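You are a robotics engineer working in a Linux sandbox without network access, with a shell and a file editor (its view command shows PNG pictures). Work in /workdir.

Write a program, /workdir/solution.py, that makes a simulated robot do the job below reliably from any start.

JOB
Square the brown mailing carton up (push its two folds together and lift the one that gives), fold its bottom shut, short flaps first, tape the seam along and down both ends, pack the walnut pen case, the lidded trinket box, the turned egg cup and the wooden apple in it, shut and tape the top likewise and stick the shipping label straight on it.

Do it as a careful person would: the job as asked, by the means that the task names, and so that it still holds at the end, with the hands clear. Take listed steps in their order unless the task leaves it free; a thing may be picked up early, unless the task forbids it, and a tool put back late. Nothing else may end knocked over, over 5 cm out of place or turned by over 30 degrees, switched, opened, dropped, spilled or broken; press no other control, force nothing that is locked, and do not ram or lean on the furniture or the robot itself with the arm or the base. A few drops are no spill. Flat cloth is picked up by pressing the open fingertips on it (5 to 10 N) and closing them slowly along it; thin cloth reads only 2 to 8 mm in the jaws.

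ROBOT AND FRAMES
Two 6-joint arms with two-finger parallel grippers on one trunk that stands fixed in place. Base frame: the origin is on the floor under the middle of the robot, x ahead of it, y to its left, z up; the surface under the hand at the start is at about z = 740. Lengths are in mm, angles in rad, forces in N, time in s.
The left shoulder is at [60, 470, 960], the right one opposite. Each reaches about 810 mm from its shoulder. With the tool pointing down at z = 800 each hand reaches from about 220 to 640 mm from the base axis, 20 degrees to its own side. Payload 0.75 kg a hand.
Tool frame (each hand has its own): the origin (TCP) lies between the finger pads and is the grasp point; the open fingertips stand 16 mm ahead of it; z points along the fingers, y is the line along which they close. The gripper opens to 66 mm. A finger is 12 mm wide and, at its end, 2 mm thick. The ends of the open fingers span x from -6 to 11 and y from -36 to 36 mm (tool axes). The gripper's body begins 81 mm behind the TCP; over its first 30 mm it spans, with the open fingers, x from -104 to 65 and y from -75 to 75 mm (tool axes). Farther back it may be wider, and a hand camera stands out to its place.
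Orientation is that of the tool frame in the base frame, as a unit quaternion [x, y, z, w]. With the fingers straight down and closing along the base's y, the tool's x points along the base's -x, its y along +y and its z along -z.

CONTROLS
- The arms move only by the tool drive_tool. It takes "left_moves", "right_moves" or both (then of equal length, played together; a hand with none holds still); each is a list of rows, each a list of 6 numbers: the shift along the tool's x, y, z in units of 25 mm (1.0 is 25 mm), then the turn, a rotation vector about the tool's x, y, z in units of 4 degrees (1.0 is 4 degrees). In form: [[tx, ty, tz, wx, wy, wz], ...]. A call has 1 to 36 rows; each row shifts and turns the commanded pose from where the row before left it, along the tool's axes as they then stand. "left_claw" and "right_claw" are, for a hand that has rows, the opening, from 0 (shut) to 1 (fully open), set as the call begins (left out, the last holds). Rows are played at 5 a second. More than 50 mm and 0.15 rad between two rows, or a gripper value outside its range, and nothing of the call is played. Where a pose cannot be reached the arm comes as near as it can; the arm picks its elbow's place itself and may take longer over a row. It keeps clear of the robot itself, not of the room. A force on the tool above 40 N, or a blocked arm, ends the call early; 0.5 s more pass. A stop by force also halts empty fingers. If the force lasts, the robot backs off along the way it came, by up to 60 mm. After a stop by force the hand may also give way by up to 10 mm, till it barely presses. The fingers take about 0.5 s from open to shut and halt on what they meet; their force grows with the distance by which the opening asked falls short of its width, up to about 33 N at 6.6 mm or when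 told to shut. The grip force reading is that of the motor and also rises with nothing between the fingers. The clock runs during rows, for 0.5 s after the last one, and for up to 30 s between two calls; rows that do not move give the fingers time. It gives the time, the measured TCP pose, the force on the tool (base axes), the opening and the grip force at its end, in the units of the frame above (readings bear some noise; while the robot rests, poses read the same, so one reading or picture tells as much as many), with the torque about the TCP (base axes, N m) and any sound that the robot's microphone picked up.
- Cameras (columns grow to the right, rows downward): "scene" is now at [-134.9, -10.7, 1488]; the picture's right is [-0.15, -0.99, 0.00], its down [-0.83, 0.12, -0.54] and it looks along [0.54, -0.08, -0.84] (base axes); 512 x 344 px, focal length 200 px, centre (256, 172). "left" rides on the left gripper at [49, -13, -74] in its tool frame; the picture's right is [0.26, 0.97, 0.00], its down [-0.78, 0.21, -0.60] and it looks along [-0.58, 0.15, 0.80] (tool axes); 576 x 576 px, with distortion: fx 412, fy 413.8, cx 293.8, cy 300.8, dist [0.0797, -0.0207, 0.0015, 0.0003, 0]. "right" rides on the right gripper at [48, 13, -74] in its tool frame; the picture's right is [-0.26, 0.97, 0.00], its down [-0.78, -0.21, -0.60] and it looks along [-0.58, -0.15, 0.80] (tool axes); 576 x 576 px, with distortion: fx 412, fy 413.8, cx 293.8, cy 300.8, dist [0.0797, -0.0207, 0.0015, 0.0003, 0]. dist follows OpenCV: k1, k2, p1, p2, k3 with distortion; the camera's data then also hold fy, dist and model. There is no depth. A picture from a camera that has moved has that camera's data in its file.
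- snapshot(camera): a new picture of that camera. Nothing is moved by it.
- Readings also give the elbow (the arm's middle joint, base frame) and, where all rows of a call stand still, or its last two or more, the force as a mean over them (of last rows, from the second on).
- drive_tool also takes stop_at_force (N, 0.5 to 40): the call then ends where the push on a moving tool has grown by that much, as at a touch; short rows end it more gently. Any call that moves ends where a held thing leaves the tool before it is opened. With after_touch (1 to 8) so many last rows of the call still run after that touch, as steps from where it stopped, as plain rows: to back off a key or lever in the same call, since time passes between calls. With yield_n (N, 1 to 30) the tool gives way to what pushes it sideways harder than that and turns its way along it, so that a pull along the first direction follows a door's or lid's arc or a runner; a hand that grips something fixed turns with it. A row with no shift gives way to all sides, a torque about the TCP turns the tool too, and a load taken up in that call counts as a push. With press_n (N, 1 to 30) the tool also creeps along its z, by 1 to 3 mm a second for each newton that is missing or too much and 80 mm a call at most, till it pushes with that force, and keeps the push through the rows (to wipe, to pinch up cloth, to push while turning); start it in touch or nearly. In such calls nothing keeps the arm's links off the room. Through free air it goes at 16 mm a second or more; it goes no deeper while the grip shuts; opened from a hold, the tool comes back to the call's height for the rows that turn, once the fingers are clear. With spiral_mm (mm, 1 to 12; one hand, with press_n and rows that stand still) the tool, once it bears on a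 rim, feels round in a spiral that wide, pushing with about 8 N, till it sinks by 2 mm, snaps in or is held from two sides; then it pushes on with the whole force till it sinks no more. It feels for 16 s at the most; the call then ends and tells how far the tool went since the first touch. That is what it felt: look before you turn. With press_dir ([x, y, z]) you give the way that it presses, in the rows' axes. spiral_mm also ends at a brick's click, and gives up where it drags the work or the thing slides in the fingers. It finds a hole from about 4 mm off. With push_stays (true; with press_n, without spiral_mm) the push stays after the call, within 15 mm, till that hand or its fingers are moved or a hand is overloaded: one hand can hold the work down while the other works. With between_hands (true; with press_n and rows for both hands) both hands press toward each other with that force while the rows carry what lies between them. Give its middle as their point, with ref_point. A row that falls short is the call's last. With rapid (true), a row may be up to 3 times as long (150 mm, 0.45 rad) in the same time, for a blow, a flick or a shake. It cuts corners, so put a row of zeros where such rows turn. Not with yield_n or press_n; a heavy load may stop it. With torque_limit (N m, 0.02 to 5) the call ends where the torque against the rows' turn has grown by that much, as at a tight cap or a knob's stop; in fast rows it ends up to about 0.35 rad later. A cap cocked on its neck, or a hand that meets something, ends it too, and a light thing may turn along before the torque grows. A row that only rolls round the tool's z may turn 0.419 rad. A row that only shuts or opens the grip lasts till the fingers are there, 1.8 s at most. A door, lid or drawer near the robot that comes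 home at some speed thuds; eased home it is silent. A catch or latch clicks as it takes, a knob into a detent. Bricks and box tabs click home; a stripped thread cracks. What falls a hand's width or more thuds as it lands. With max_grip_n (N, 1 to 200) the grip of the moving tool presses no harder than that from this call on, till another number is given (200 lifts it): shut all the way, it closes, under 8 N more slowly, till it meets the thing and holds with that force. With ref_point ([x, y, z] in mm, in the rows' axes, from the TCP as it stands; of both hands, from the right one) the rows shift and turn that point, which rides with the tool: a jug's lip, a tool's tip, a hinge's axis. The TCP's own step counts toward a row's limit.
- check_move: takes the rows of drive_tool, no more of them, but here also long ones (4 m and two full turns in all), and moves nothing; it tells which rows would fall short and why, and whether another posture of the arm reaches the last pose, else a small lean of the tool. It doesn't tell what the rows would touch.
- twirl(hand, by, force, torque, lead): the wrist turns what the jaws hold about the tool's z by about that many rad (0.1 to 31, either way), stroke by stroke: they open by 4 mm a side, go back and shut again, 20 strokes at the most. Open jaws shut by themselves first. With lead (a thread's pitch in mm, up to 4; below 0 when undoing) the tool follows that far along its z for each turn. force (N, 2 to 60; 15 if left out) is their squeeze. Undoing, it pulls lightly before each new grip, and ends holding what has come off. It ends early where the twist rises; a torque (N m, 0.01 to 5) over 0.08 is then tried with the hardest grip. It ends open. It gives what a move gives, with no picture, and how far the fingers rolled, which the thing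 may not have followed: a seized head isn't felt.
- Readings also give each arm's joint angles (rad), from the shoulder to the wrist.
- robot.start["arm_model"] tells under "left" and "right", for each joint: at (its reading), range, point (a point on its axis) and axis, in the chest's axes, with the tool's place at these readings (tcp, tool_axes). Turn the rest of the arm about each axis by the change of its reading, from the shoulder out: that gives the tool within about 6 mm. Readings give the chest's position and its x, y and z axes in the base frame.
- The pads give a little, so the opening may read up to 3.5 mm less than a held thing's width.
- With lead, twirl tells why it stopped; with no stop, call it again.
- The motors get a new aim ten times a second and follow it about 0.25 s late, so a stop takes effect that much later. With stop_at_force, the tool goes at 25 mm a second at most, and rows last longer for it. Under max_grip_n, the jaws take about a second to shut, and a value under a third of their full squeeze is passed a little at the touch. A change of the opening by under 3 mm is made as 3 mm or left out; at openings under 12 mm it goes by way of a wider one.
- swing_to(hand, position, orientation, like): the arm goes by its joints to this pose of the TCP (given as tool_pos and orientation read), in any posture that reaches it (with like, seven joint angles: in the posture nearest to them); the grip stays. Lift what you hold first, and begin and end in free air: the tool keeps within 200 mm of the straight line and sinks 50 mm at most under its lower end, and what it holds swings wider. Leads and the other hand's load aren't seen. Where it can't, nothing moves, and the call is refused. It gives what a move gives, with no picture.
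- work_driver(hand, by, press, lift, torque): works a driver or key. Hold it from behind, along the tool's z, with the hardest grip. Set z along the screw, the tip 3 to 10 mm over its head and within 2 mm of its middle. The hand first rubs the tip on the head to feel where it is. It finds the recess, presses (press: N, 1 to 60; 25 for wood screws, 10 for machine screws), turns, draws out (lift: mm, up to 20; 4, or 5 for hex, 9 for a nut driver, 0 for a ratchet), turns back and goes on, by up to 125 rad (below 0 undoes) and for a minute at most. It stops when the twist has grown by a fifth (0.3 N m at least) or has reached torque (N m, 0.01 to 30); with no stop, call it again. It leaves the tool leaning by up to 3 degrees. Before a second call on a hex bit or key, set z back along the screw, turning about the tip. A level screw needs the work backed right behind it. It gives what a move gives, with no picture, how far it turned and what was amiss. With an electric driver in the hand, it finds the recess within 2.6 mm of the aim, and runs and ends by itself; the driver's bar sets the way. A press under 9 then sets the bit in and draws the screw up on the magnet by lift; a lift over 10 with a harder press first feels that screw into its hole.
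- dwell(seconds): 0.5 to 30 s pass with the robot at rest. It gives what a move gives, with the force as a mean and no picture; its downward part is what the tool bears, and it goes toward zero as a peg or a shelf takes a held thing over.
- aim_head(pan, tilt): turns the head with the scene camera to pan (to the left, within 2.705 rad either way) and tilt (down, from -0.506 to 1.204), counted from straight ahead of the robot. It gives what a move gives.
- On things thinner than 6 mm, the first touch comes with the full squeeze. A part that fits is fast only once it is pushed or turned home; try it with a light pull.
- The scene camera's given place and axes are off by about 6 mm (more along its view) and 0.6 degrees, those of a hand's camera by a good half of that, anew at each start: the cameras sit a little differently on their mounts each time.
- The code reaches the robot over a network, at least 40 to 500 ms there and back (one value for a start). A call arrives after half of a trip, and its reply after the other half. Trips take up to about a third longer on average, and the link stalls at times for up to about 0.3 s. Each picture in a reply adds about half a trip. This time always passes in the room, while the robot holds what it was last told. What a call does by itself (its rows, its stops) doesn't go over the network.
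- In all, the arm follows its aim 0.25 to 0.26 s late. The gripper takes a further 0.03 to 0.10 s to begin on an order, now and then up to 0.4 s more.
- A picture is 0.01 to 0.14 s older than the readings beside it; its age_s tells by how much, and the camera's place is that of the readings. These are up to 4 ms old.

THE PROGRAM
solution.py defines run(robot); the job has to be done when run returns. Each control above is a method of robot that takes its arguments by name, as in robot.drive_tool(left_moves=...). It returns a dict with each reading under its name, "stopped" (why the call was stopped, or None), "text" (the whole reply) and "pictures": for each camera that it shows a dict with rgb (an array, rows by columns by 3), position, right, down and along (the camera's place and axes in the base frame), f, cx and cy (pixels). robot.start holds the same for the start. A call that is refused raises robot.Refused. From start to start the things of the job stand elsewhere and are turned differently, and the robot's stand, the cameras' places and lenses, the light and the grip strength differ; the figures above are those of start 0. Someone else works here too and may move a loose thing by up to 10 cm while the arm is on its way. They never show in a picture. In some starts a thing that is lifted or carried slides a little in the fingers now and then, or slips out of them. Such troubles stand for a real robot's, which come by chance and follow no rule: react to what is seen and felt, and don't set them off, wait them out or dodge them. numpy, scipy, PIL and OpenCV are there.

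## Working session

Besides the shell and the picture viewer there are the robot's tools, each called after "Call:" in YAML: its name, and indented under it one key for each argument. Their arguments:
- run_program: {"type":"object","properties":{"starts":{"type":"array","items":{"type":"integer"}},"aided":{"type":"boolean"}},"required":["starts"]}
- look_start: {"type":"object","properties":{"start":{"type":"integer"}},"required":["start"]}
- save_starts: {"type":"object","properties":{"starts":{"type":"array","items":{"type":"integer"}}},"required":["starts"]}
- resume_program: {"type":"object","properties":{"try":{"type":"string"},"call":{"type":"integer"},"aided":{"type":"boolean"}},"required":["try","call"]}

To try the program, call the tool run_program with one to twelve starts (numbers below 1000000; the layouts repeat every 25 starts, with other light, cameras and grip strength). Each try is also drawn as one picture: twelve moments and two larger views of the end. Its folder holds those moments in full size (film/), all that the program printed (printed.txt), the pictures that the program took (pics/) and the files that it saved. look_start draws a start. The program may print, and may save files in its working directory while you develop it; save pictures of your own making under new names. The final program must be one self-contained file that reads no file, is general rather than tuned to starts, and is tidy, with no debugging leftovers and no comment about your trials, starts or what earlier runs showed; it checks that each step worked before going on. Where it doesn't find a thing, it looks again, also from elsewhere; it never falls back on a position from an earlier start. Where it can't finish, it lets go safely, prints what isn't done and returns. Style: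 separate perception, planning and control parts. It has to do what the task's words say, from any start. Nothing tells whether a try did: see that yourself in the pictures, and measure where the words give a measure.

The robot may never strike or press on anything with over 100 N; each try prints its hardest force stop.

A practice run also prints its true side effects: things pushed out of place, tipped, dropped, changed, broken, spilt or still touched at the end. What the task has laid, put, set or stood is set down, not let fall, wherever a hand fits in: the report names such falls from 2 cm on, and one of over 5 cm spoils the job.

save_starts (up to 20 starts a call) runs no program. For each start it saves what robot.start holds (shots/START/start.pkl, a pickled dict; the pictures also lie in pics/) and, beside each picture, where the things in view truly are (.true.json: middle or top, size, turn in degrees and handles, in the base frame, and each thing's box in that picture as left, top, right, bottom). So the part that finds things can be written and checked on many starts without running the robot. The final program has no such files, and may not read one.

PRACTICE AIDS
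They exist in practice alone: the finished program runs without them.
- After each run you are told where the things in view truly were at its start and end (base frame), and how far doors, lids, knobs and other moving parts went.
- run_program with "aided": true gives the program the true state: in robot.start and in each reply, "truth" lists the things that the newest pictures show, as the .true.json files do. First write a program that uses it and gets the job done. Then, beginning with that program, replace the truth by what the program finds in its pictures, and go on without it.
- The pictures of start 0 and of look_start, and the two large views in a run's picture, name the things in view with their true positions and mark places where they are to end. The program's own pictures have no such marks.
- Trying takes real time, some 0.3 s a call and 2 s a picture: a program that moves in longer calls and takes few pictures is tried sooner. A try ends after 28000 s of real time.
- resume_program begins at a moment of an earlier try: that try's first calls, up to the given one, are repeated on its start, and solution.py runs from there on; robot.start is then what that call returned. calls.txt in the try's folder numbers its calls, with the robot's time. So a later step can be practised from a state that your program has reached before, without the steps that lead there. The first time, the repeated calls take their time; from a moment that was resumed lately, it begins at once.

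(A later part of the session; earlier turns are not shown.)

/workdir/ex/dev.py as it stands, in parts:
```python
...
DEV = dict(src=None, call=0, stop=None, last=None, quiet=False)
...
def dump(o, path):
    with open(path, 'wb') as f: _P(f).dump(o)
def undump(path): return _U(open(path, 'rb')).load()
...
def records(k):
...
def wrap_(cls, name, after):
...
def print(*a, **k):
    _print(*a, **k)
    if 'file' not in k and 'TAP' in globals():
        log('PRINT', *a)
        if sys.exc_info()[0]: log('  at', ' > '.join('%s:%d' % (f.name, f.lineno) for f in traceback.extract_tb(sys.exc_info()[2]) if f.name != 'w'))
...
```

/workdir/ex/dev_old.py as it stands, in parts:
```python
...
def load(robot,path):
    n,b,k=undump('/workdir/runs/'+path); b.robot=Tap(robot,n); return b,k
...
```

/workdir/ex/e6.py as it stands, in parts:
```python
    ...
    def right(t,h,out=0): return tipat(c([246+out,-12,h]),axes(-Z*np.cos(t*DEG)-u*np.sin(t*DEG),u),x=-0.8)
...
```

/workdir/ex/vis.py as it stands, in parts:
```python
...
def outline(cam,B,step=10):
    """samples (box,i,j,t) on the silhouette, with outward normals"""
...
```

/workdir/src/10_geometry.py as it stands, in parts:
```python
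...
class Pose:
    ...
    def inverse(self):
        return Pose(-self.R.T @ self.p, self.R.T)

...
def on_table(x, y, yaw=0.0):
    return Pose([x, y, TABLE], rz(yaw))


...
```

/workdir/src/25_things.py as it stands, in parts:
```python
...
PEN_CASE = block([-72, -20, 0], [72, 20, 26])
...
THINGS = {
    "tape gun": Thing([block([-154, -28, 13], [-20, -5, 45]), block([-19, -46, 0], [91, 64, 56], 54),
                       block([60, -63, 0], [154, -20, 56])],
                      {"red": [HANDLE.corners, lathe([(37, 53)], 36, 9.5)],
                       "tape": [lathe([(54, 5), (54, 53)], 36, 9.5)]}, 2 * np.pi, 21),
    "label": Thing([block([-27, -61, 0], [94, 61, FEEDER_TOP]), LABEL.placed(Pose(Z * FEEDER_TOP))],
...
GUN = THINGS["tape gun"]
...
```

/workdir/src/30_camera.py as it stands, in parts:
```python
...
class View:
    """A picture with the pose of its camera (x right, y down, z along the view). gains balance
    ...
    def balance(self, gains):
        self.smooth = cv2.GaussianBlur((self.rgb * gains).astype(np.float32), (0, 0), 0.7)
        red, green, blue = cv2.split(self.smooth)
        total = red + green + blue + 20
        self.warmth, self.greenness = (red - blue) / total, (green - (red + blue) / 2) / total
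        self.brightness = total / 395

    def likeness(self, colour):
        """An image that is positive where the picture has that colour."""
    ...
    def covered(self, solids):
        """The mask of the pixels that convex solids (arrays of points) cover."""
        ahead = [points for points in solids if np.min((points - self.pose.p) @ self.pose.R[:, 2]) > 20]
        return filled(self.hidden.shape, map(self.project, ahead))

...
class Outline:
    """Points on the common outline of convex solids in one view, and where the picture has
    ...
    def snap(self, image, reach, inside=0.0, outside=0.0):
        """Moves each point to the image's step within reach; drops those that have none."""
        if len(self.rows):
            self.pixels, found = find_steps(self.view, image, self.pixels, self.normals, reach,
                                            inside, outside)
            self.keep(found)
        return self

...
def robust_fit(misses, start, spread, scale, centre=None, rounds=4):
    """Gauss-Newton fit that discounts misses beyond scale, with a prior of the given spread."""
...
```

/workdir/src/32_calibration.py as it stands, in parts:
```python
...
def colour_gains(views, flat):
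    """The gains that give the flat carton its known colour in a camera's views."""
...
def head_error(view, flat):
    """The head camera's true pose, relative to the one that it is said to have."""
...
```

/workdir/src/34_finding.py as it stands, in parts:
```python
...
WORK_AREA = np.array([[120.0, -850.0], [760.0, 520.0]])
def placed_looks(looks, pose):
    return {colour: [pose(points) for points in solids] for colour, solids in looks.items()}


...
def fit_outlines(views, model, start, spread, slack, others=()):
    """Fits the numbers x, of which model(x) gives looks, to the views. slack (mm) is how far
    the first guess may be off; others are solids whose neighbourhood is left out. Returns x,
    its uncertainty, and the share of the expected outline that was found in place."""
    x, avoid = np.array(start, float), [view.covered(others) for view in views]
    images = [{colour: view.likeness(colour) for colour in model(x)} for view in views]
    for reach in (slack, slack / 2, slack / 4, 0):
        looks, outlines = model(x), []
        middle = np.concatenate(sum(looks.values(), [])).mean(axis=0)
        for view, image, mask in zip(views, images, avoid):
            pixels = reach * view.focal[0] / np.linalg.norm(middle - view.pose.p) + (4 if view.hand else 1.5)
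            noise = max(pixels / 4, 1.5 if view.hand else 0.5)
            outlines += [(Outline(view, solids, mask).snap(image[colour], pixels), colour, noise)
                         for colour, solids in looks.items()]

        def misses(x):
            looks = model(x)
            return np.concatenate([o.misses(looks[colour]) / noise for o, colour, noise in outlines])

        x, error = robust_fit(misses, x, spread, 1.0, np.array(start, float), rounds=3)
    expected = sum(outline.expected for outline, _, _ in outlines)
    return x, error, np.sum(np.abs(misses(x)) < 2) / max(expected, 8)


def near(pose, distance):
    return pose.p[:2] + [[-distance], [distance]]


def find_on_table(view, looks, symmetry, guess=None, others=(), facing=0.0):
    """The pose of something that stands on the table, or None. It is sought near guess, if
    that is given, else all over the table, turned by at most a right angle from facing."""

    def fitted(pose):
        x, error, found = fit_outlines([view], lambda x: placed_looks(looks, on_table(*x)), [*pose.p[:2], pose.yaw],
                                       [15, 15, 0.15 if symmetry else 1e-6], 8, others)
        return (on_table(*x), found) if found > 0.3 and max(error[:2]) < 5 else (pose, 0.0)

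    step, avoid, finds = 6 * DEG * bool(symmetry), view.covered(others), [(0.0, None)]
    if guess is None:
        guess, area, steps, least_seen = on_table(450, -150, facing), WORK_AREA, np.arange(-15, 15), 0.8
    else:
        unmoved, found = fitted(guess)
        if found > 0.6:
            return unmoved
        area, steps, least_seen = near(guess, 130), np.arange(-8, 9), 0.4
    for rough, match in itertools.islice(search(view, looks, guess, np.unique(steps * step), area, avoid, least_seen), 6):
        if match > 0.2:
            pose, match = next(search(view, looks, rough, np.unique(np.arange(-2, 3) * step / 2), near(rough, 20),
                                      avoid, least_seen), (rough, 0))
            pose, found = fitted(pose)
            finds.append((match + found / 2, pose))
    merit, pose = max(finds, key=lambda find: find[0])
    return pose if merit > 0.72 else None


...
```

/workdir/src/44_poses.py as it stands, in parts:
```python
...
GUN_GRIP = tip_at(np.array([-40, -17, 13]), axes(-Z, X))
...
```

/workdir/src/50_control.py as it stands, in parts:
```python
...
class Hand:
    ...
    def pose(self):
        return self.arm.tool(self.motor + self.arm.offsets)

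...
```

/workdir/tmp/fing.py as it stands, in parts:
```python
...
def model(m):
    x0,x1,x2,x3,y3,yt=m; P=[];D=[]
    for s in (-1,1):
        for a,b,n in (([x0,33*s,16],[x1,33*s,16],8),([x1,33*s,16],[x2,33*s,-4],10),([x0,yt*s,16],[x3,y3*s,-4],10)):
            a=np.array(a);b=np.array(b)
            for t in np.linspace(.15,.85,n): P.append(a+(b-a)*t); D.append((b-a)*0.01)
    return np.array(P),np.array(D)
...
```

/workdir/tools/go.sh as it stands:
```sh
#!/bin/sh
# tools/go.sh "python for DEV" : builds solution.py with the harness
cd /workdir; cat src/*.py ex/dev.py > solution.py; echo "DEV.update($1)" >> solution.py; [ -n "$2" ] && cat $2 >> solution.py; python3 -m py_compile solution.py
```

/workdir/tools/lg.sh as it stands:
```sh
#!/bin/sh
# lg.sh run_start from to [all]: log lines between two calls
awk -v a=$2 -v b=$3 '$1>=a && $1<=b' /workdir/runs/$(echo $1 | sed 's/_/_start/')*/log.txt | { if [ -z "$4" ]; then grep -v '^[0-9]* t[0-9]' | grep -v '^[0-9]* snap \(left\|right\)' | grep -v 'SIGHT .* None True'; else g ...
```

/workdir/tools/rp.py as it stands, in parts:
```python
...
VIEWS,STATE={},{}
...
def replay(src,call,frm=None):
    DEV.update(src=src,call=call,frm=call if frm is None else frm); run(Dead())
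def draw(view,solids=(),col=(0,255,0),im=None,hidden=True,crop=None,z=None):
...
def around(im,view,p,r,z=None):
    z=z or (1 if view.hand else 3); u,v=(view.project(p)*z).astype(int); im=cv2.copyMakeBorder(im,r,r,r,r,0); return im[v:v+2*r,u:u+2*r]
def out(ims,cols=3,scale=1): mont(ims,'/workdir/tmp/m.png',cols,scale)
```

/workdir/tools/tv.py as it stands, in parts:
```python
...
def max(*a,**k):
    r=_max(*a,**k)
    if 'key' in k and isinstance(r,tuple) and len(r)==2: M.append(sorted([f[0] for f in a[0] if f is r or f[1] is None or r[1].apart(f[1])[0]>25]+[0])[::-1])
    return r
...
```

```bash
cd /workdir && cat > tmp/t5.py <<'E'
exec(open('/workdir/tools/rp.py').read())
L=pickle.load(open('/workdir/tmp/lay2.pkl','rb')); ims=[]
for s in (6,18,24):
    n='pen case'; st=pickle.load(open(f'/workdir/shots/{s}/start.pkl','rb')); v=View(st['pictures']['scene']); P=on_table(*L[s]['flat'])
    v.balance(colour_gains([v],P)); e=head_error(v,P); t=on_table(*L[s]['things'][n]); th=THINGS[n]
    p=find_on_table(v,th.looks,th.symmetry,t)
    im=draw(v,[t(PEN_CASE.corners)],z=7); im=draw(v,[p(PEN_CASE.corners)],(0,0,255),im,z=7); ims.append(around(im,v,t.p,150,7)[60:230])
    k=cv2.resize(np.clip(v.likeness('walnut')*100+128,0,255).astype(np.uint8),None,fx=7,fy=7,interpolation=cv2.INTER_NEAREST)
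    ims.append(around(draw(v,[t(PEN_CASE.corners)],im=cv2.cvtColor(k,cv2.COLOR_GRAY2BGR),z=7),v,t.p,150,7)[60:230])
out(ims[::2]+ims[1::2],3,1)
E
python3 tmp/t5.py
```

```text
(no output)
```

View /workdir/tmp/m.png

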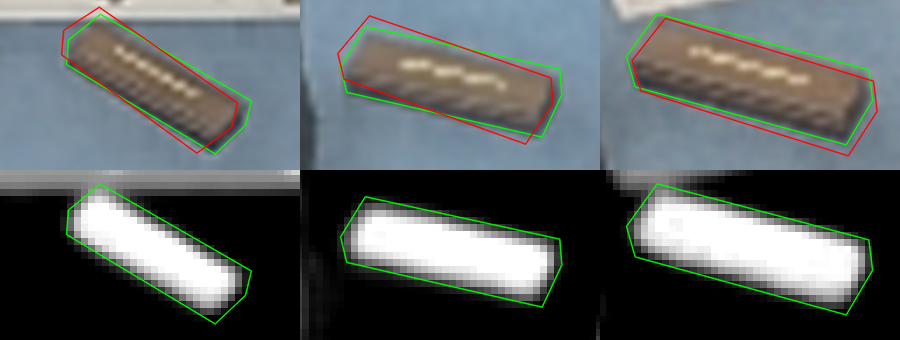

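```bash
cd /workdir && python3 - <<'E'
import sys; sys.path.append('tools'); from ed import sub
s=open('src/34_finding.py').read()
a=s.index('    x, avoid = np.array(start'); b=s.index('def near(')
s=s[:a]+'''    start, avoid = np.r_[start, 0.0], [view.covered(others) for view in views]
    images, x = [{colour: view.likeness(colour) for colour in model(start[:-1])} for view in views], start
    for reach in (slack, slack / 2, slack / 4, 0):
        looks, outlines = model(x[:-1]), []
        middle = np.concatenate(sum(looks.values(), [])).mean(axis=0)
        for view, image, mask in zip(views, images, avoid):
            pixels = reach * view.focal[0] / np.linalg.norm(middle - view.pose.p) + (4 if view.hand else 2)
            noise = max(pixels / 4, 1.5 if view.hand else 0.5)
            outlines += [(Outline(view, solids, mask).snap(image[colour], pixels), colour, noise)
                         for colour, solids in looks.items()]

        def misses(x):    # the last number is how much the head's blur shrinks an outline
            looks = model(x[:-1])
            return np.concatenate([(o.misses(looks[colour]) - x[-1] * (o.view.hand is None)) / noise
                                   for o, colour, noise in outlines])

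        x, error = robust_fit(misses, x, [*spread, 1.0], 1.0, start, rounds=3)
    expected = sum(outline.expected for outline, _, _ in outlines)
    return x[:-1], error[:-1], np.sum(np.abs(misses(x)) < 2) / max(expected, 8)


'''+s[b:]
open('src/34_finding.py','w').write(s)
sub('34','''    return pose if merit > 0.72 else None''','''    return pose if merit > (1.0 if area is WORK_AREA else 0.8) else None''')
E
python3 tools/tv.py | cut -c1-3,28-
```

```text
 0 lab 85/45 h9 --- | tri 137/50 h0   4 | app 126/70 h0   6 | pen 123/42 h0   1 -1d | egg 123/57 h2   2
 1  lab 86/51 h9 --- | tri 141/25 h0   1 | app 134/77 h0   1 | pen 130/44 h1   1 1d | egg 139/72 h0   2
 2  lab 143/84 h0   2 -1d | tri 131/25 h0   1 | app 129/55 h0   2 | pen 46/43 h6 --- | egg 135/73 h0   3
 3 lab 84/63 h8 --- | tri 137/25 h0   1 | app 126/73 h0   3 | pen 122/67 h2   1 1d | egg 135/59 h0   4
 4 lab 93/56 h9 --- | tri 136/25 h0   1 | app 133/82 h0   4 | pen 67/38 h6 --- | egg 136/28 h0   1
 5 lab 98/77 h9 --- | tri 138/25 h0   2 | app 127/89 h0   3 | pen 124/52 h0   1 -0d | egg 77/66 h8 ---
 6 lab 96/79 h9 --- | tri 132/57 h0   1 | app 117/82 h0   0 | pen 113/41 h0   2 -0d | egg 127/72 h0   5
 7  lab 93/76 h9 --- | tri 138/25 h0   2 | app 133/102 h0   1 | pen 125/57 h0   3 1d | egg 139/72 h0   1
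 8  lab 73/64 h9 --- | tri 139/25 h0   2 | app 130/71 h0   1 | pen 129/46 h0   2 0d | egg 141/39 h0   2
 9 lab 80/65 h9 --- | tri 135/50 h0   1 | app 129/66 h0   2 | pen 122/40 h0   4 0d | egg 131/71 h0   3
10 lab 138/46 h0   1 -0d | tri 139/25 h0   2 | app 127/42 h0   3 | pen 127/40 h0   2 -1d | egg 127/65 h0   4
11 lab 145/97 h0   1 -1d | tri 137/49 h0   3 | app 130/56 h0   6 | pen 124/52 h0   1 -1d | egg 139/66 h0   2
12 lab 120/86 h2   6 1d | tri 132/25 h0   3 | app 129/65 h0   1 | pen 120/51 h0   3 1d | egg 142/47 h0   4
13  lab 146/89 h0   3 -0d | tri 141/63 h0   1 | app 130/40 h0   3 | pen 122/80 h1   2 1d | egg 136/50 h0   3
14 lab 97/26 h8 --- | tri 136/25 h0   1 | app 129/64 h0   2 | pen 121/38 h2   2 3d | egg 134/60 h0   2
15  lab 98/95 h5 --- | tri 137/25 h0   2 | app 128/68 h0   3 | pen 118/60 h1   0 -1d | egg 137/67 h0   1
16  lab 92/48 h8 --- | tri 139/53 h0   2 | app 129/85 h0   3 | pen 123/62 h0   0 -1d | egg 136/62 h0   3
17 lab 72/71 h9 --- | tri 136/48 h0   2 | app 132/75 h0   3 | pen 116/77 h0   2 1d | egg 137/64 h0   3
18 lab 132/43 h1   4 1d | tri 134/25 h0   1 | app 128/75 h0   1 | pen 112/69 h0   2 -0d | egg 142/81 h0   1
19 lab 139/74 h0   4 1d | tri 140/25 h0   2 | app 129/75 h0   5 | pen 102/35 h4   3 -1d | egg 139/71 h0   3
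20  lab 62/46 h9 --- | tri 135/55 h0   2 | app 129/80 h0   3 | pen 114/83 h2   0 1d | egg 140/41 h0   2
21 lab 110/97 h3   3 -0d | tri 134/25 h0   2 | app 131/45 h0   3 | pen 123/36 h0   2 0d | egg 139/58 h0   1
22  lab 103/89 h5   6 6d | tri 137/53 h0   0 | app 119/84 h2   1 | pen 121/67 h0   5 -0d | egg 142/79 h0   3
23 lab 140/76 h0   2 -0d | tri 136/25 h0   1 | app 129/64 h0   3 | pen 127/47 h0   1 -0d | egg 132/52 h0   1
24 lab 90/69 h9 --- | tri 137/60 h0   0 | app 129/81 h0   2 | pen 119/38 h0   1 0d | egg 103/51 h4   3
```

```bash
cd /workdir && sed -i 's/merit > (1.0 if area/merit > (1.05 if area/' src/34_finding.py && tools/go.sh "once=True,src='53_4',call=262"
```

```text
(no output)
```

Call:
resume_program:
  try: "053_start4"
  call: 262
  aided: true

```text
start 4: the program ran to its end; ended at 651 s after 99 calls; force stops 0; side effects: none; picture: runs/054_start4/film.png
truly, at the start (base frame, mm): brown mailing carton middle [405.0, -150.0, 742.0], turned -90.0 degrees; walnut pen case middle [667.0, -227.0, 753.0], turned -71.0 degrees; brown mailing carton inside top [360.0, -150.0, 813.0], turned -90.0 degrees; lidded trinket box middle [514.0, 12.0, 761.0], turned -66.0 degrees; turned egg cup middle [420.0, 12.0, 761.0], turned 89.0 degrees; wooden apple middle [360.0, 170.0, 760.0], turned -154.0 degrees; shipping label middle [598.0, 80.0, 815.0], turned -90.0 degrees; brown mailing carton front bottom flap middle [319.0, -150.0, 742.0], turned to 0.0 degrees (shut 90.0, open 0.0); brown mailing carton back bottom flap middle [319.0, -290.0, 751.0], turned to 0.0 degrees (shut 90.0, open 0.0); brown mailing carton back wall middle [405.0, -290.0, 751.0], turned to 178.0 degrees (shut 90.0, open 0.0); brown mailing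 carton left bottom flap middle [323.0, -115.0, 748.0], turned to 0.0 degrees (shut 90.0, open 0.0); brown mailing carton left wall middle [405.0, -115.0, 748.0], turned to 2.0 degrees (shut 90.0, open 0.0); brown mailing carton front top flap middle [491.0, -150.0, 742.0], turned to 0.0 degrees (shut 90.0, open 0.0); brown mailing carton back top flap middle [491.0, -290.0, 751.0], turned to 0.0 degrees (shut 90.0, open 0.0); brown mailing carton left top flap middle [487.0, -115.0, 748.0], turned to 0.0 degrees (shut 90.0, open 0.0); red tape gun middle [434.0, -526.0, 769.0], turned 10.0 degrees
truly, at the end (base frame, mm): brown mailing carton middle [270.0, -160.0, 861.0], turned -63.0 degrees; walnut pen case middle [667.0, -227.0, 753.0], turned -71.0 degrees; brown mailing carton inside top [333.0, -127.0, 906.0], turned -63.0 degrees; lidded trinket box middle [566.0, -443.0, 761.0], turned 174.0 degrees; turned egg cup middle [466.0, -625.0, 761.0], turned -46.0 degrees; wooden apple middle [292.0, -483.0, 760.0], turned -110.0 degrees; shipping label middle [598.0, 80.0, 815.0], turned -90.0 degrees; brown mailing carton right bottom flap middle [364.0, -189.0, 909.0], turned to 88.5 degrees (shut 90.0, open 0.0); brown mailing carton front bottom flap middle [295.0, -147.0, 934.0], turned to 52.1 degrees (shut 90.0, open 0.0); brown mailing carton right wall middle [381.0, -220.0, 861.0], turned to 92.0 degrees (shut 90.0, open 0.0); red tape gun middle [442.0, -524.0, 769.0], turned 11.0 degrees; brown mailing carton back bottom flap middle [370.0, -103.0, 934.0], turned to 52.6 degrees (shut 90.0, open 0.0)
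truly, parts that move: brown mailing carton front bottom flap turns from 90 (shut) to 0 (open) degrees: 0 at the start, -2.6 to 90.3 on the way, 52.1 at the end; brown mailing carton back bottom flap turns from 90 (shut) to 0 (open) degrees: 0 at the start, -2.3 to 90.3 on the way, 52.6 at the end; brown mailing carton back wall turns from 90 (shut) to 0 (open) degrees: 178 at the start, 45 to 178 on the way, 88 at the end; brown mailing carton left bottom flap turns from 90 (shut) to 0 (open) degrees: 0 at the start, 0 to 98 on the way, 88.5 at the end; brown mailing carton left wall turns from 90 (shut) to 0 (open) degrees: 2 at the start, 2 to 135 on the way, 92 at the end; brown mailing carton front top flap turns from 90 (shut) to 0 (open) degrees: 0 at the start, 0 to 3 on the way, 1.4 at the end; brown mailing carton back top flap turns from 90 (shut) to 0 (open) degrees: 0 at the start, -0.4 to 4.7 on the way, 0.5 at the end; brown mailing carton left top flap turns from 90 (shut) to 0 (open) degrees: 0 at the start, 0 to 0 on the way, 0 at the end
Trouble with the step 'tape the bottom': the tape isn't on all of the seam.
failed at call 361
ended at call 361
```

```bash
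cd /workdir; W=150 tools/lg.sh 054_4 262 361 '.' | grep -v 'snap\|begin\|park' | sed 's/<[a-z_]*:[0-9]*//; s/\.[0-9]\b//g' | head -90
```

```text
262 STEP 5 tape the bottom t472
264 TRACK hold_shut:2370 [351 -80 861] yaw -45 lean 90 [50. 88. 48. 88.] err [1 0 0] spread 0 yaw -0 0.2s
264 WAY hold the flaps down room 60 cost 0 left
266 t479 hold_shut:2372 | l [301 -28 968] lag [-0 -0 1] F [ 0 -1 2] push [0. 0. 0.] gap 65
267 t480 trace:1752 | l [302 -29 964] lag [-1 0 -1] F [ 1 -2 5] push [-0 0 0] gap 57
268 t481 trace:1752 | l [302 -29 959] lag [-1 0 -2] F [0 0 6] push [-0 0 -0] gap 49
269 t483 trace:1752 | l [301 -29 951] lag [-0 0 -1] F [ 0 -2 6] push [-1. 1 -2] gap 43
270 t484 trace:1752 | l [301 -29 946] lag [-0 0 -3] F [ 0 -2 7] push [-1 1 -3] gap 38
271 t485 trace:1752 | l [301 -29 939] lag [-0 0 -2] F [ 0 -2 10] push [-1 2 -5] gap 34
272 t486 trace:1752 | l [301 -29 931] lag [-0 0 -1] F [ 0 -2 12] push [-1 2 -7] gap 34
273 t487 trace:1752 | l [301 -29 931] lag [-0 0 -1] F [ 0 -1 12] push [-1 3. -8] gap 34
274 t488 trace:1752 | l [301 -29 931] lag [-0 0 -1] F [ 0 -1 13] push [-2. 3 -8] gap 34
275 SIGHT tape gun None True [ 447 -523] 10 err [-0 0] -0 age 96 0.0s
275 WAY take the tape gun room 29 cost 0 right
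278 t500 settle:1766 | r [ 408 -547 879] lag [-1 -0 -0] F [-2 0 0] push [0. 0. 0.] gap 50
279 SIGHT tape gun right True [ 445 -524. ] 11 err [-1 0] 0 age 0 0.0s
279 WAY take the tape gun room 30 cost 0 right
281 t503 take_gun:2040 | r [ 405 -547 805] lag [ 0 -1 -1] F [0 0 1] push [0. 0. 0.] gap 50
282 t504 settle:1766 | r [ 408 -547 804] lag [-2 -2. -0] F [-4 1 1] push [0. 0. 0.] gap 50
283 t505 settle:1766 | r [ 404 -550 804] lag [ 1 0 -0] F [ 4 0 -1] push [0. 0. 0.] gap 50
284 t506 settle:1766 | r [ 408. -549 803] lag [-1 -0 0] F [-3 1 0] push [0. 0. 0.] gap 50
285 t507 settle:1766 | r [ 404. -547 804] lag [ 2 -1 -0] F [ 3 0 -2] push [0. 0. 0.] gap 50
286 t509 take_gun:2042 | r [ 404 -547 770. ] lag [ 1 -1 -1. ] F [ 0 -1 2] push [0. 0. 0.] gap 50
287 t510 settle:1766 | r [ 408. -548 769] lag [-2. -0 -0] F [-3 1 2] push [0. 0. 0.] gap 50
288 t511 settle:1766 | r [ 404 -549 768] lag [1 0 0] F [ 0 -1 1] push [0. 0. 0.] gap 50
289 t512 settle:1766 | r [ 404 -548 768] lag [ 1 -1. 0] F [ 2 0 -2] push [0. 0. 0.] gap 50
290 t513 settle:1766 | r [ 408 -549 769] lag [-2 0 -0] F [-2 2 1] push [0. 0. 0.] gap 50
291 t514 claw:1769 | r [ 409 -549 769] lag [-3 0 -0] F [-4 2 3] push [0. 0. 0.] gap 21
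292 t518 take_gun:2046 | r [ 445 -538 905] lag [ 0 -2 1] F [ 1 0 -6] push [0. 0. 0.] gap 21
292 WAY tape the seam room 41 cost 6 right
296 TRACK run_tape:2389 [350 -82 861] yaw -44 lean 90 [90. 90. 90. 90.] err [ 0 -1 0] spread 1 yaw 0 0.1s
296 WAY tape the seam room 39 cost 6 right
297 t529 roll:2401 | r [ 443. -170 859] lag [ 0 -3 -1] F [-2 0 -3] push [2. 0 4] gap 21
298 t530 roll:2401 | r [ 441 -170 859] lag [-0 -0 -1] F [-3 -1 -3] push [ 1 -0 3] gap 21
299 t532 roll:2401 | r [ 439 -169 858. ] lag [-0 -0 -0] F [ 1 1 -4] push [ 1 -0 3] gap 21
300 t533 roll:2401 | r [ 435 -166 856] lag [ 1 -0 1] F [ 5 -1 -8] push [-2 2 3] gap 21
301 t534 roll:2401 | r [ 435 -166 856] lag [ 1 -0 1. ] F [ 6 -2 -7] push [-2. 2 3] gap 21
302 t536 roll:2401 | r [ 435 -165 870. ] lag [ 0 -1 1] F [ 3 -3 -8] push [-1 3. 4] gap 21
303 t537 roll:2401 | r [ 434 -165 885] lag [ 1 -1 1] F [ 3 -2 -8] push [-2 2 4] gap 21
304 t538 roll:2401 | r [ 435 -165 899] lag [ 1. -1 0] F [ 3 -3 -8] push [-2 2 5] gap 21
305 t540 roll:2401 | r [ 434 -166 909] lag [ 2 -0 0] F [ 4 -2 -8] push [-2 2 5] gap 21
306 t541 run_tape:2407 | r [ 433 -165 913. ] lag [-1 3 4] F [ 7 -2 -6] push [-2 2 2. ] gap 21
307 t543 run_tape:2407 | r [ 431 -167. 911] lag [0 4 8. ] F [ 5 -4 -7] push [-2 2 2. ] gap 21
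308 t544 run_tape:2407 | r [ 432 -166. 913. ] lag [-0 3 8] F [ 3 -4 -7] push [-2 3 2. ] gap 21
309 t546 run_tape:2407 | r [ 427 -157 927] lag [ 4 -4 -3] F [ 2 -3 -4] push [-3 3 2. ] gap 21
310 t547 run_tape:2407 | r [ 411 -141 930] lag [ 20 -20 -5] F [ 1 0 -6] push [-3 3 2. ] gap 21
311 t548 run_tape:2413 | r [ 407 -140 928. ] lag [ 3 -1 -2. ] F [3 0 1] push [ 0 0 -4. ] gap 21
312 t550 roll:2401 | r [ 407 -140 927] lag [ 3 -1 -1] F [ 2 -1 5] push [ 1 0 -8. ] gap 21
313 t551 roll:2401 | r [ 407 -140 927] lag [ 3 -1 -1] F [3 0 4] push [ 2 1. -8. ] gap 21
314 t552 run_tape:2415 | r [ 407 -141 927] lag [ 3 -0 -1] F [1 0 6] push [ 0 0 -8. ] gap 21
315 t554 run_tape:2417 | l [298 -31 961] lag [ 2 2 -0] F [ 0 -1 -2] push [0. 0. 0.] gap 35
315 WAY hold the carton room 60 cost 0 left
317 t560 run_tape:2420 | l [355 6 928] lag [-0 1 -0] F [1 1 4] push [0. 0. 0.] gap 39
318 t562 run_tape:2421 | l [355 6 927] lag [-0 1 -0] F [ 0 0 17] push [ -0. -0. -18.] gap 39
319 t564 roll:2401 | r [ 410 -143. 928] lag [ 1 1. -2] F [0 0 4] push [ 1 1. -5. ] gap 21
320 t566 roll:2401 | r [ 413 -144 926] lag [-2 2 -0] F [-1 -1 3] push [ 2 1 -5. ] gap 21
321 t568 roll:2401 | r [ 402 -133 926] lag [-5 5 -0] F [ 0 -3 2] push [ 1 2 -5. ] gap 21
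322 t569 roll:2401 | r [ 376 -108 926] lag [-0 2 -0] F [-1 -3 3] push [ 1. 3. -5.] gap 21
323 t570 roll:2401 | r [363 -94 925] lag [-12 12 0] F [ 1 -8 3] push [ 1 3 -5. ] gap 21
324 t572 roll:2401 | r [319 -56 918] lag [ 6 -1. 7] F [ 1 -6 0] push [-0 6 -5. ] gap 22
325 t573 roll:2401 | r [293 -28 918] lag [11 -7 7] F [ 0 -3 1] push [ 1 7 -5. ] gap 22
326 t575 roll:2401 | r [288 -18 919] lag [-2. 0. 6] F [ 2 -4 0] push [ 3 6 -5. ] gap 22
327 t576 roll:2401 | r [289 -18 917] lag [-9 6 8] F [ 1 -6 -1] push [ 2 5 -5. ] gap 22
328 t578 roll:2401 | r [263 5 922] lag [ 7 -8 -2] F [ 0 -3 -3] push [0 7. 4. ] gap 21
329 t579 roll:2401 | r [264 6 918] lag [ 0 -3 -4] F [ 0 -2 -3] push [1 4 2] gap 21
330 t580 roll:2401 | r [260 8 898] lag [ 3 -5 3] F [-1 -3 -3] push [1 2 1] gap 21
331 TEXT heard: rip
331 t582 roll:2401 | r [264 4 894. ] lag [ 1 -1 -0] F [-4 5 -3] push [ 4. -0 2] gap 21
332 t583 roll:2401 | r [264. 3 883. ] lag [ 1 -1 -1] F [-4 5 -2] push [ 3 -1 2] gap 21
333 TEXT heard: rip
333 t585 roll:2401 | r [263 2 867] lag [ 2. -0 -0] F [-5 4 -2] push [ 3 -1. 2] gap 21
334 t586 roll:2401 | r [263 3. 857] lag [ 1 -0 0] F [-4 2 -2] push [ 4 -0 2. ] gap 21
335 t588 roll:2401 | r [267. 1 855] lag [-1 0 1] F [-4 6 -6] push [ 4 -0 2. ] gap 22
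336 t589 roll:2401 | r [268 0 855] lag [-3 2 2] F [-3 7 -6] push [ 4 -0 2] gap 22
337 t591 roll:2401 | r [267 2. 862] lag [-2 0 -5] F [-3 7 -3] push [ 4. -1. 3] gap 22
338 t592 roll:2401 | r [261 7 862] lag [ 4 -4 -5] F [-4 10 -2] push [ 3 -1 1] gap 22
339 t595 run_tape:2432 | r [228 34 865. ] lag [1. 3 6] F [-1 -3 -4] push [0. 0. 0.] gap 22
340 t597 run_tape:2434 | r [ 187 79 1099] lag [ 1 -1 11] F [ 0 1 -7] push [0. 0. 0.] gap 22
341 t598 run_tape:2435 | l [355. 5 929] lag [ 0 1 -2. ] F [1 0 9] push [0. 0. 0.] gap 39
342 t600 run_tape:2436 | l [ 391 43 1000] lag [-0 0 0] F [-5 4 -1] push [0. 0. 0.] gap 40
343 WAY take the tape gun room 30 cost 0 right
344 t609 lay_gun:2053 | r [ 315 100 1145] lag [-1 -1 11] F [-3 -3 -3] push [0. 0. 0.] gap 21
346 t618 lay_gun:2053 | r [ 443. -542 901] lag [2 0 5] F [ 1 0 -2] push [0. 0. 0.] gap 21
347 t619 settle:1766 | r [ 446 -541. 905] lag [-0 -0 1] F [ 1 0 -7] push [0. 0. 0.] gap 21
348 t620 settle:1766 | r [ 445 -541 906] lag [-0. 0 0] F [ 5 -1 -6] push [0. 0. 0.] gap 21
349 t623 lay_gun:2055 | r [ 417 -545 816. ] lag [ 2 -0 2] F [ 4 -1 -4] push [0. 0. 0.] gap 21
350 t625 lay_gun:2057 | r [ 408 -548 782] lag [ -2 -0 -13] F [-8 1 28] push [0. 0. 0.] gap 21
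351 t626 lay_gun:2059 | r [ 409 -548 781] lag [ -3 -0 -12] F [-6 2 31] push [0. 0. 0.] gap 21
352 t628 claw:1769 | r [ 405 -549. 772] lag [ 0 -0 -3] F [0 0 1] push [0. 0. 0.] gap 49
353 t630 lay_gun:2061 | r [ 403 -549 876] lag [2 0 2] F [ 0 0 -2] push [0. 0. 0.] gap 49
```

View /workdir/runs/054_start4/film.png

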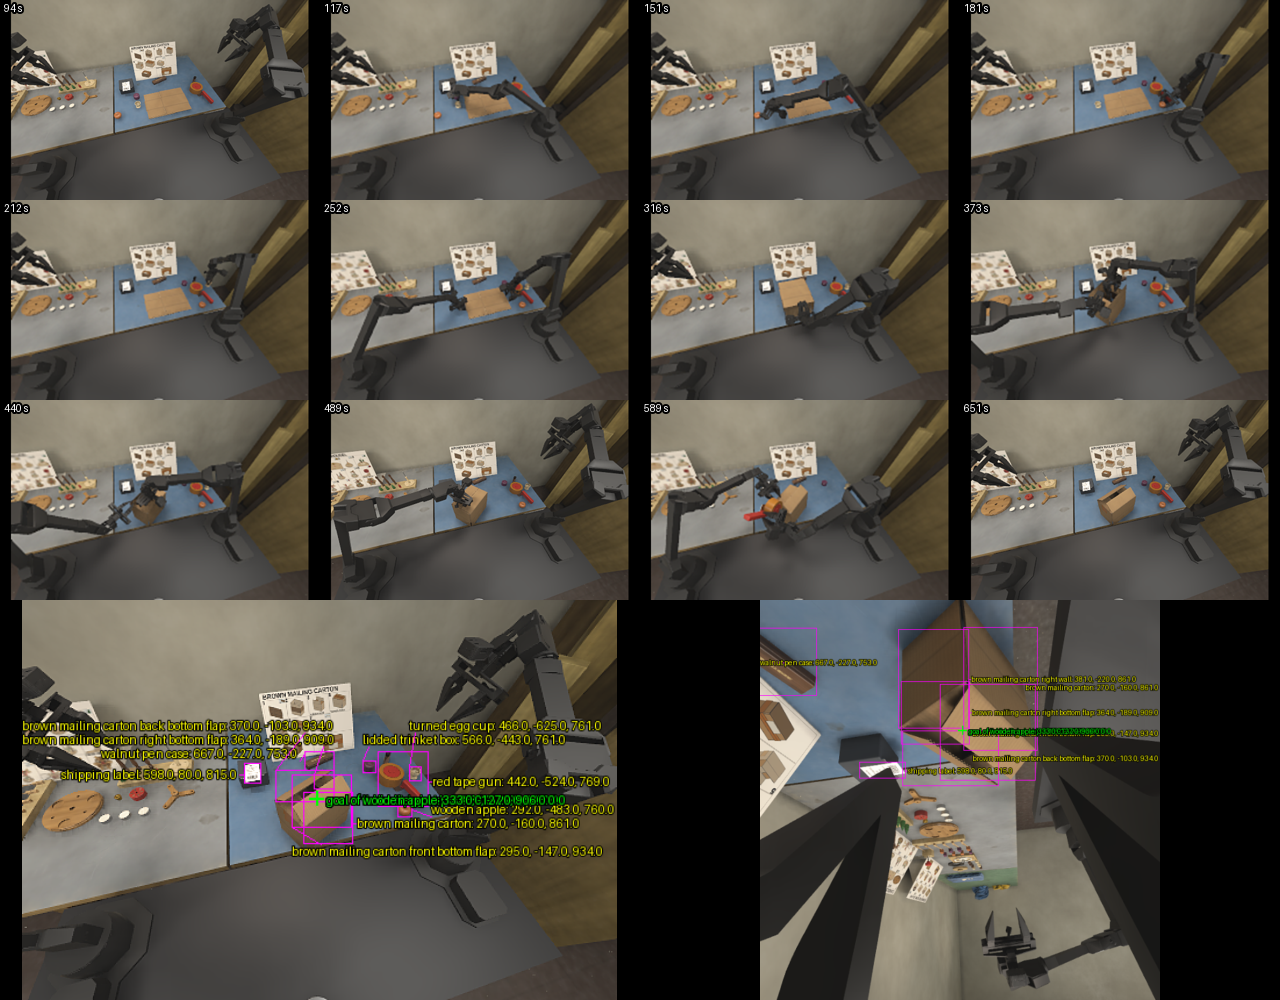

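```bash
cd /workdir && cat ex/e21.py | tail -50 | cut -c1-220; echo ------; cat ex/e22.py | cut -c1-220; grep -n 'rip\|heard' runs/04[4567]_start4/printed.txt | head -30 | cut -c1-120
```

```text
def run(robot):
    b,k=load(robot,'041_start4/ck_pinched.pkl'); c=k['c']; L,R=b.left,b.right
    A=[-14,-5,5,20,40,55,70,82,92]; rr=[55]*5+[54,53,52,52]
    WR=best(b,R,((sg,0,face_way(c,0,A,rr,36,10,0,sg,-55)) for sg in (1,-1)),24)
    route(b,R,WR[0],c,gap=24)
    b.trace({R:WR[1:],L:[L.aim]*8},8,most=(12,9)); print(apart(b)); c=see(b,c)
    b.move({L:L.aim},rows=3,pushes={L:0*Z}); b.claw(L,16); b.move({L:L.aim.backed(45)},60)
    b.move({R:WR[-2:3:-1]+[WR[4].backed(110)]},pushes={R:0*Z}); c=see(b,c)
    route(b,R,PARK['right'],c)
    a=min(c.flaps[0,2]/DEG,50); A=np.linspace(a-14,91,7)
    WL=best(b,L,[(sg,0,closed_way(c,2,A,[54]*7,np.clip(85-A,5,45),sg,60)) for sg in (1,-1)],0)
    route(b,L,WL[0],c,gap=0); b.trace({L:WL[1:]},9,most=(8,10)); b.move({L:WL[-2:1:-1]+[WL[2].backed(50)]},pushes={L:0*Z}); c=see(b,c)
    Rm=c.pose.R@ry(-15*DEG)@axes(-Z,-X); A=np.array([30,45,60,75,90])*DEG
    W=[tipat(c.pose([-72,0,50.5+55*np.cos(a)+1.7+(a<.6)*18]),Rm) for a in A]
    route(b,L,W[0],c,gap=66); b.move({L:W[1]},50); b.trace({L:W[2:]},7,most=(6,16),gaps={L:[66,50,38,34]},extra=2); show(b,L); c=see(b,c)
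    snap(b,'left'); save('closed',b,c=c)
    G=W4@on_table(434,-526,10*DEG); grip=tipat([-40,-17,13],axes(-Z,X)); P=G@grip
    def gun(): b.overview(); t=b.robot.T['red tape gun']; print(b.robot.n,'gun',R.pose.inverse()(W4(t['centre']))-grip.inverse()([0,0,29]),R.gap,tapes(b))
    route(b,R,P.backed(90),c,gap=50); b.move({R:P.backed(30)}); b.settle(R); b.move({R:P},40); b.settle(R); b.claw(R,0,5)
    R.load=(4.0,grip.inverse()([25,0,29])); R.carried=[p.placed(grip.inverse()) for p in GUN_PARTS]
    up=lambda a: P.turned(G.R[:,1]*a*DEG,G([150,0,0]))
    b.move({R:[up(15),up(30).shifted(30*Z)]},60)
    t=-c.pose.R[:,0]; T=lambda x,z,e: gun_at(c.pose([x,0,z]),t,e)@grip
    route(b,R,T(108.4+12+15,0,100),c,near=UP); b.settle(R); gun(); snap(b,'right'); save('gun',b,c=c,grip=grip)
    b.move({R:T(120,0,100)},20); b.move({R:T(120,0,100)},rows=4,pushes={R:5*t}); show(b,R); c2=see(b,c); snap(b,'right')
    b.move({R:T(120,50,100)},25); show(b,R); see(b,c); gun()
    b.move({R:[T(108.4+12*np.cos(a),52+12*np.sin(a),95) for a in (.5,1,1.57)]},20,pushes={R:-6*Z}); show(b,R)
    b.move({R:T(20,64,90)},30); show(b,R); see(b,c); gun(); snap(b,'left'); snap(b,'right'); save('half',b,c=c,grip=grip)
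------
def run(robot):
    b,k=load(robot,'044_start4/ck_gun.pkl'); c=k['c']; grip=k['grip']; L,R=b.left,b.right; t=-c.pose.R[:,0]
    def gun(): b.overview(); t=b.robot.T['red tape gun']; print(b.robot.n,'gun',R.pose.inverse()(W4(t['centre']))-grip.inverse()([0,0,29]),R.gap,tapes(b))
    at=lambda: c.pose.inverse()(R.pose(R.point)); T=lambda x,z,e: gun_at(c.pose([x,0,z]),t,e)@grip
    rollto(b,c,grip,[(130,-4,110,None),(126,-4,120,None),(124,-4,120,None)],quiet=True)
    rollto(b,c,grip,[(120.4,-4,120,0)]+[(120.4,z,120,0) for z in (-4,10,25,38,48)],3.5,True); print('wall',at(),R.push@c.pose.R); side=R.push@c.pose.R[:,1]*c.pose.R[:,1]
    for k in range(9):
        b.move({R:T(114,56+2*k,115)},40,rows=2,pushes={R:(3.5+.4*k)*t+side+2*Z}); print('over',at())
        if at()[0]<98: break
    x=at()[0]; b.move({R:T(x,64,105)},rows=2,pushes={R:side-4*Z})
    rollto(b,c,grip,[(85,64.2,95,90),(85,64.2,90,90)],8); b.move({R:R.aim},rows=2,pushes={R:side-8*Z}); c=see(b,c); gun()
    b.move({L:L.aim.shifted(30*Z)},40,pushes={L:0*Z}); c=see(b,c); snap(b,'left')
    P=tipat(c.pose([-60,58,52.2]),c.pose.R@rx(-35*DEG)@axes(-Z,-Y),x=-0.8)
    route(b,L,P.shifted(25*Z),c,gap=40); b.move({L:P},40); b.move({L:P},rows=4,pushes={L:-18*Z}); save('half',b,c=c,grip=grip)
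    rollto(b,c,grip,[(85,64.2,e,90) for e in (70,50)]+[(x,64.2,50,90) for x in (65,35,0,-35,-65,-90)]+[(-100,64.2,40,90)],5,True); save('edge',b,c=c,grip=grip)
    R.push[2]=0
    rollto(b,c,grip,[(-112,59,32,None),(-121,53,25,None)])
    for k in range(4):
        if at()[0]<-116: break
        rollto(b,c,grip,[(-123,52,25,None)])
    rollto(b,c,grip,[(-121,40,20,None)])
    rollto(b,c,grip,[(-120.4,z,20,180) for z in (32,20,6,-4)],3.5); c=see(b,c); gun(); save('down',b,c=c,grip=grip)
    rollto(b,c,grip,[(-120.4,-4,e,180) for e in (35,45,55,62)],3.5); gun()
    b.move({R:R.aim.shifted(50*t)},30,pushes={R:0*Z}); show(b,R); c=see(b,c); gun()
    b.move({R:R.aim.shifted(60*Z)},50); show(b,R); c=see(b,c); save('cut',b,c=c,grip=grip)
runs/044_start4/printed.txt:21:224 heard: rip
runs/045_start4/printed.txt:8:223 heard: rip
runs/045_start4/printed.txt:10:224 heard: rip
runs/045_start4/printed.txt:12:225 heard: rip
runs/045_start4/printed.txt:15:227 heard: rip
runs/046_start4/printed.txt:1:223 heard: rip
runs/046_start4/printed.txt:2:224 heard: rip
runs/046_start4/printed.txt:12:236 heard: rip
runs/046_start4/printed.txt:13:237 heard: rip
runs/046_start4/printed.txt:14:239 heard: rip
runs/046_start4/printed.txt:16:240 heard: rip
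runs/046_start4/printed.txt:18:241 heard: rip
runs/046_start4/printed.txt:20:242 heard: rip
runs/046_start4/printed.txt:22:243 heard: rip
runs/046_start4/printed.txt:24:244 heard: rip
runs/046_start4/printed.txt:26:245 heard: rip
runs/046_start4/printed.txt:28:246 heard: rip
runs/046_start4/printed.txt:30:247 heard: rip
runs/046_start4/printed.txt:40:254 heard: rip
runs/046_start4/printed.txt:49:260 heard: rip
runs/047_start4/printed.txt:1:222 heard: rip
runs/047_start4/printed.txt:3:225 heard: rip
runs/047_start4/printed.txt:6:227 heard: rip
runs/047_start4/printed.txt:9:229 heard: rip
runs/047_start4/printed.txt:17:242 heard: rip
runs/047_start4/printed.txt:18:243 heard: rip
runs/047_start4/printed.txt:19:244 heard: rip
runs/047_start4/printed.txt:20:245 heard: rip
runs/047_start4/printed.txt:21:246 heard: rip
runs/047_start4/printed.txt:22:247 heard: rip
```

```bash
cd /workdir && cat > tmp/t6.py <<'E'
import os; os.environ['OLD']='54_4'
exec(open('/workdir/tools/rp.py').read())
DEV['quiet']=True
HP={}
def _f(r,t,b,*a,**k): HP[TAP.n]=b.right.pose
wrap_(Body,'follow',_f)
replay('54_4',361,262)
dump((VIEWS,STATE,TAP.W,HP),'/workdir/tmp/views_54_4.pkl'); print(sorted(VIEWS))
R=records('54_4')
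for n in sorted(VIEWS):
    for t in R[n][2].get('truth') or []:
        if 'gun' in t['name']:
            h=HP[max(k for k in HP if k<n)]; print(n,t['centre'],t['yaw'],t.get('size'),'in tool',h.inverse()(TAP.W(t['centre']))-GUN_GRIP.inverse()([0,0,29]))
print([ (k,v) for k,v in R[296][2]['truth'][0].items()])
ims=[]
for n in (295,296):
    v=VIEWS[n]; g=HP[294]@GUN_GRIP.inverse(); L=placed_looks(GUN.looks,g); im=draw(v,L['red']+L['tape'],hidden=False,z=3 if not v.hand else 1)
    ims.append(around(im,v,[430,-170,900],220,3) if not v.hand else im)
out(ims,2,1)
E
python3 tmp/t6.py; sed -n 1,20p runs/044_start4/printed.txt | cut -c1-150 | grep -i gun; grep -i gun runs/047_start4/printed.txt | cut -c1-150
```

```text
Trouble with the step 'tape the bottom': the tape isn't on all of the seam.
ended at call 361
[263, 264, 275, 279, 296, 356, 357, 358, 360]
279 [434.0, -526.0, 769.0] 10.0 [307.0, 125.0, 58.0] in tool [ -1.6   0.9 110.5]
296 [502.0, -219.0, 980.0] 93.0 [307.0, 125.0, 58.0] in tool [ 1.5  0.4 21.5]
356 [442.0, -524.0, 769.0] 11.0 [307.0, 125.0, 58.0] in tool [224.  -91.3 329.8]
357 [442.0, -524.0, 769.0] 11.0 [307.0, 125.0, 58.0] in tool [224.  -91.3 329.8]
358 [442.0, -524.0, 769.0] 11.0 [307.0, 125.0, 58.0] in tool [224.  -91.3 329.8]
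[('name', 'brown mailing carton'), ('centre', [290.0, -131.0, 861.0]), ('size', [210.0, 101.0, 4.0]), ('yaw', -46.0), ('tilt', 90), ('foot_top_z', [811.0, 912.0])]
214 gun [-1.3  0.4 -0.7] 21.7 []
215 snap right  bbf=90 bw=90 fbf=90 ftf=2 lbf=90 ltf=1 lw=90 rbf=90 rw=90 ('c', [313.0, -141.0, 861.0], -43.0, 90) ('red tape gun', [517.0, -231.0, 99
checkpoint gun call 215
219 snap right  bbf=90 bw=90 fbf=90 ftf=2 lbf=90 ltf=1 lw=90 rbf=90 rw=90 ('c', [313.0, -141.0, 861.0], -43.0, 90) ('red tape gun', [503.0, -214.0, 99
222 gun [-1.2 -0.3 -0.3] 21.7 []
234 gun [-0.9  0.2 -1.3] 21.7 []
237 snap left  bbf=90 bw=90 fbf=90 ftf=2 lbf=90 ltf=1 lw=90 rbf=90 rw=90 ('c', [313.0, -142.0, 861.0], -43.0, 90) ('red tape gun', [460.0, -184.0, 106
258 gun [ 0.2  0.8 -1.7] 21.7 []
263 gun [-0.2  0.2 -2.1] 21.7 []
266 gun [-0.2  0.1 -2.1] 21.7 []Traceback (most recent call last):
  File "/workdir/tmp/t6.py", line 17, in <module>
    v=VIEWS[n]; g=HP[294]@GUN_GRIP.inverse(); L=placed_looks(GUN.looks,g); im=draw(v,L['red']+L['tape'],hidden=False,z=3 if not v.hand else 1)
      ~~~~~^^^
KeyError: 295
```

View /workdir/tmp/m.png

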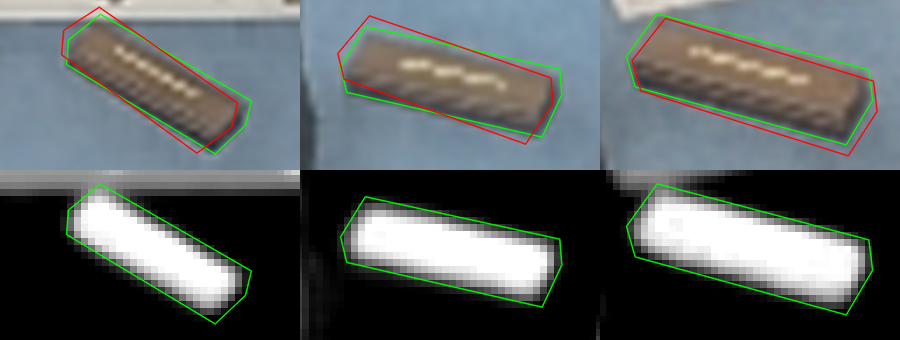

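```bash
cd /workdir && cat > tmp/t6.py <<'E'
exec(open('/workdir/tools/rp.py').read())
V,S,W,HP=undump('/workdir/tmp/views_54_4.pkl'); R=records('54_4')
print([t for t in R[296][2]['truth'] if 'gun' in t['name']])
g=HP[max(k for k in HP if k<296)]@GUN_GRIP.inverse(); print(g([0,0,29]),g.R.round(2).tolist(),W.inverse()(g([0,0,29])))
ims=[]
v=V[296]; L=placed_looks(GUN.looks,g); im=draw(v,L['red']+L['tape'],hidden=False,z=5); ims.append(around(im,v,g.p,230,5))
f=cv2.imread(glob.glob('/workdir/runs/054_start4/film/*')[0]); fs=sorted(glob.glob('/workdir/runs/054_start4/film/*')); print([os.path.basename(x) for x in fs],f.shape)
f=cv2.imread([x for x in fs if '589' in x][0]); ims.append(cv2.resize(f[130:360,200:430],None,fx=2,fy=2,interpolation=cv2.INTER_CUBIC))
out(ims,2,1)
for n in range(290,296): print(n,R[n][0],{k:(np.shape(v) if isinstance(v,list) else v) for k,v in R[n][1].items()},R[n][2]['right_finger_gap'],R[n][2]['right_finger_force'])
E
python3 tmp/t6.py
```

```text
[{'name': 'red tape gun', 'centre': [502.0, -219.0, 980.0], 'size': [307.0, 125.0, 58.0], 'yaw': 93.0, 'tilt': 99, 'foot_top_z': [816.0, 1145.0], 'handles': [[492.0, -228.0, 1074.0]]}]
[ 496.7 -231.8  981.9] [[-0.14, 0.69, -0.71], [0.11, -0.71, -0.7], [-0.98, -0.18, 0.02]] [ 486.9 -234.3  981.9]
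['00_94s.png', '01_117s.png', '02_151s.png', '03_181s.png', '04_212s.png', '05_252s.png', '06_316s.png', '07_373s.png', '08_440s.png', '09_489s.png', '10_589s.png', '11_651s.png'] (400, 640, 3)
290 drive_tool {'right_moves': (1, 6)} 50.2 0.1
291 drive_tool {'right_moves': (4, 6), 'right_claw': 0.0} 21.7 32.8
292 drive_tool {'right_moves': (13, 6)} 21.7 32.5
293 drive_tool {'right_moves': (21, 6)} 21.7 32.9
294 swing_to {'hand': 'right', 'position': (3,), 'like': (7,), 'orientation': (4,)} 21.7 33.1
295 drive_tool {'right_moves': (10, 6)} 21.7 33.5
```

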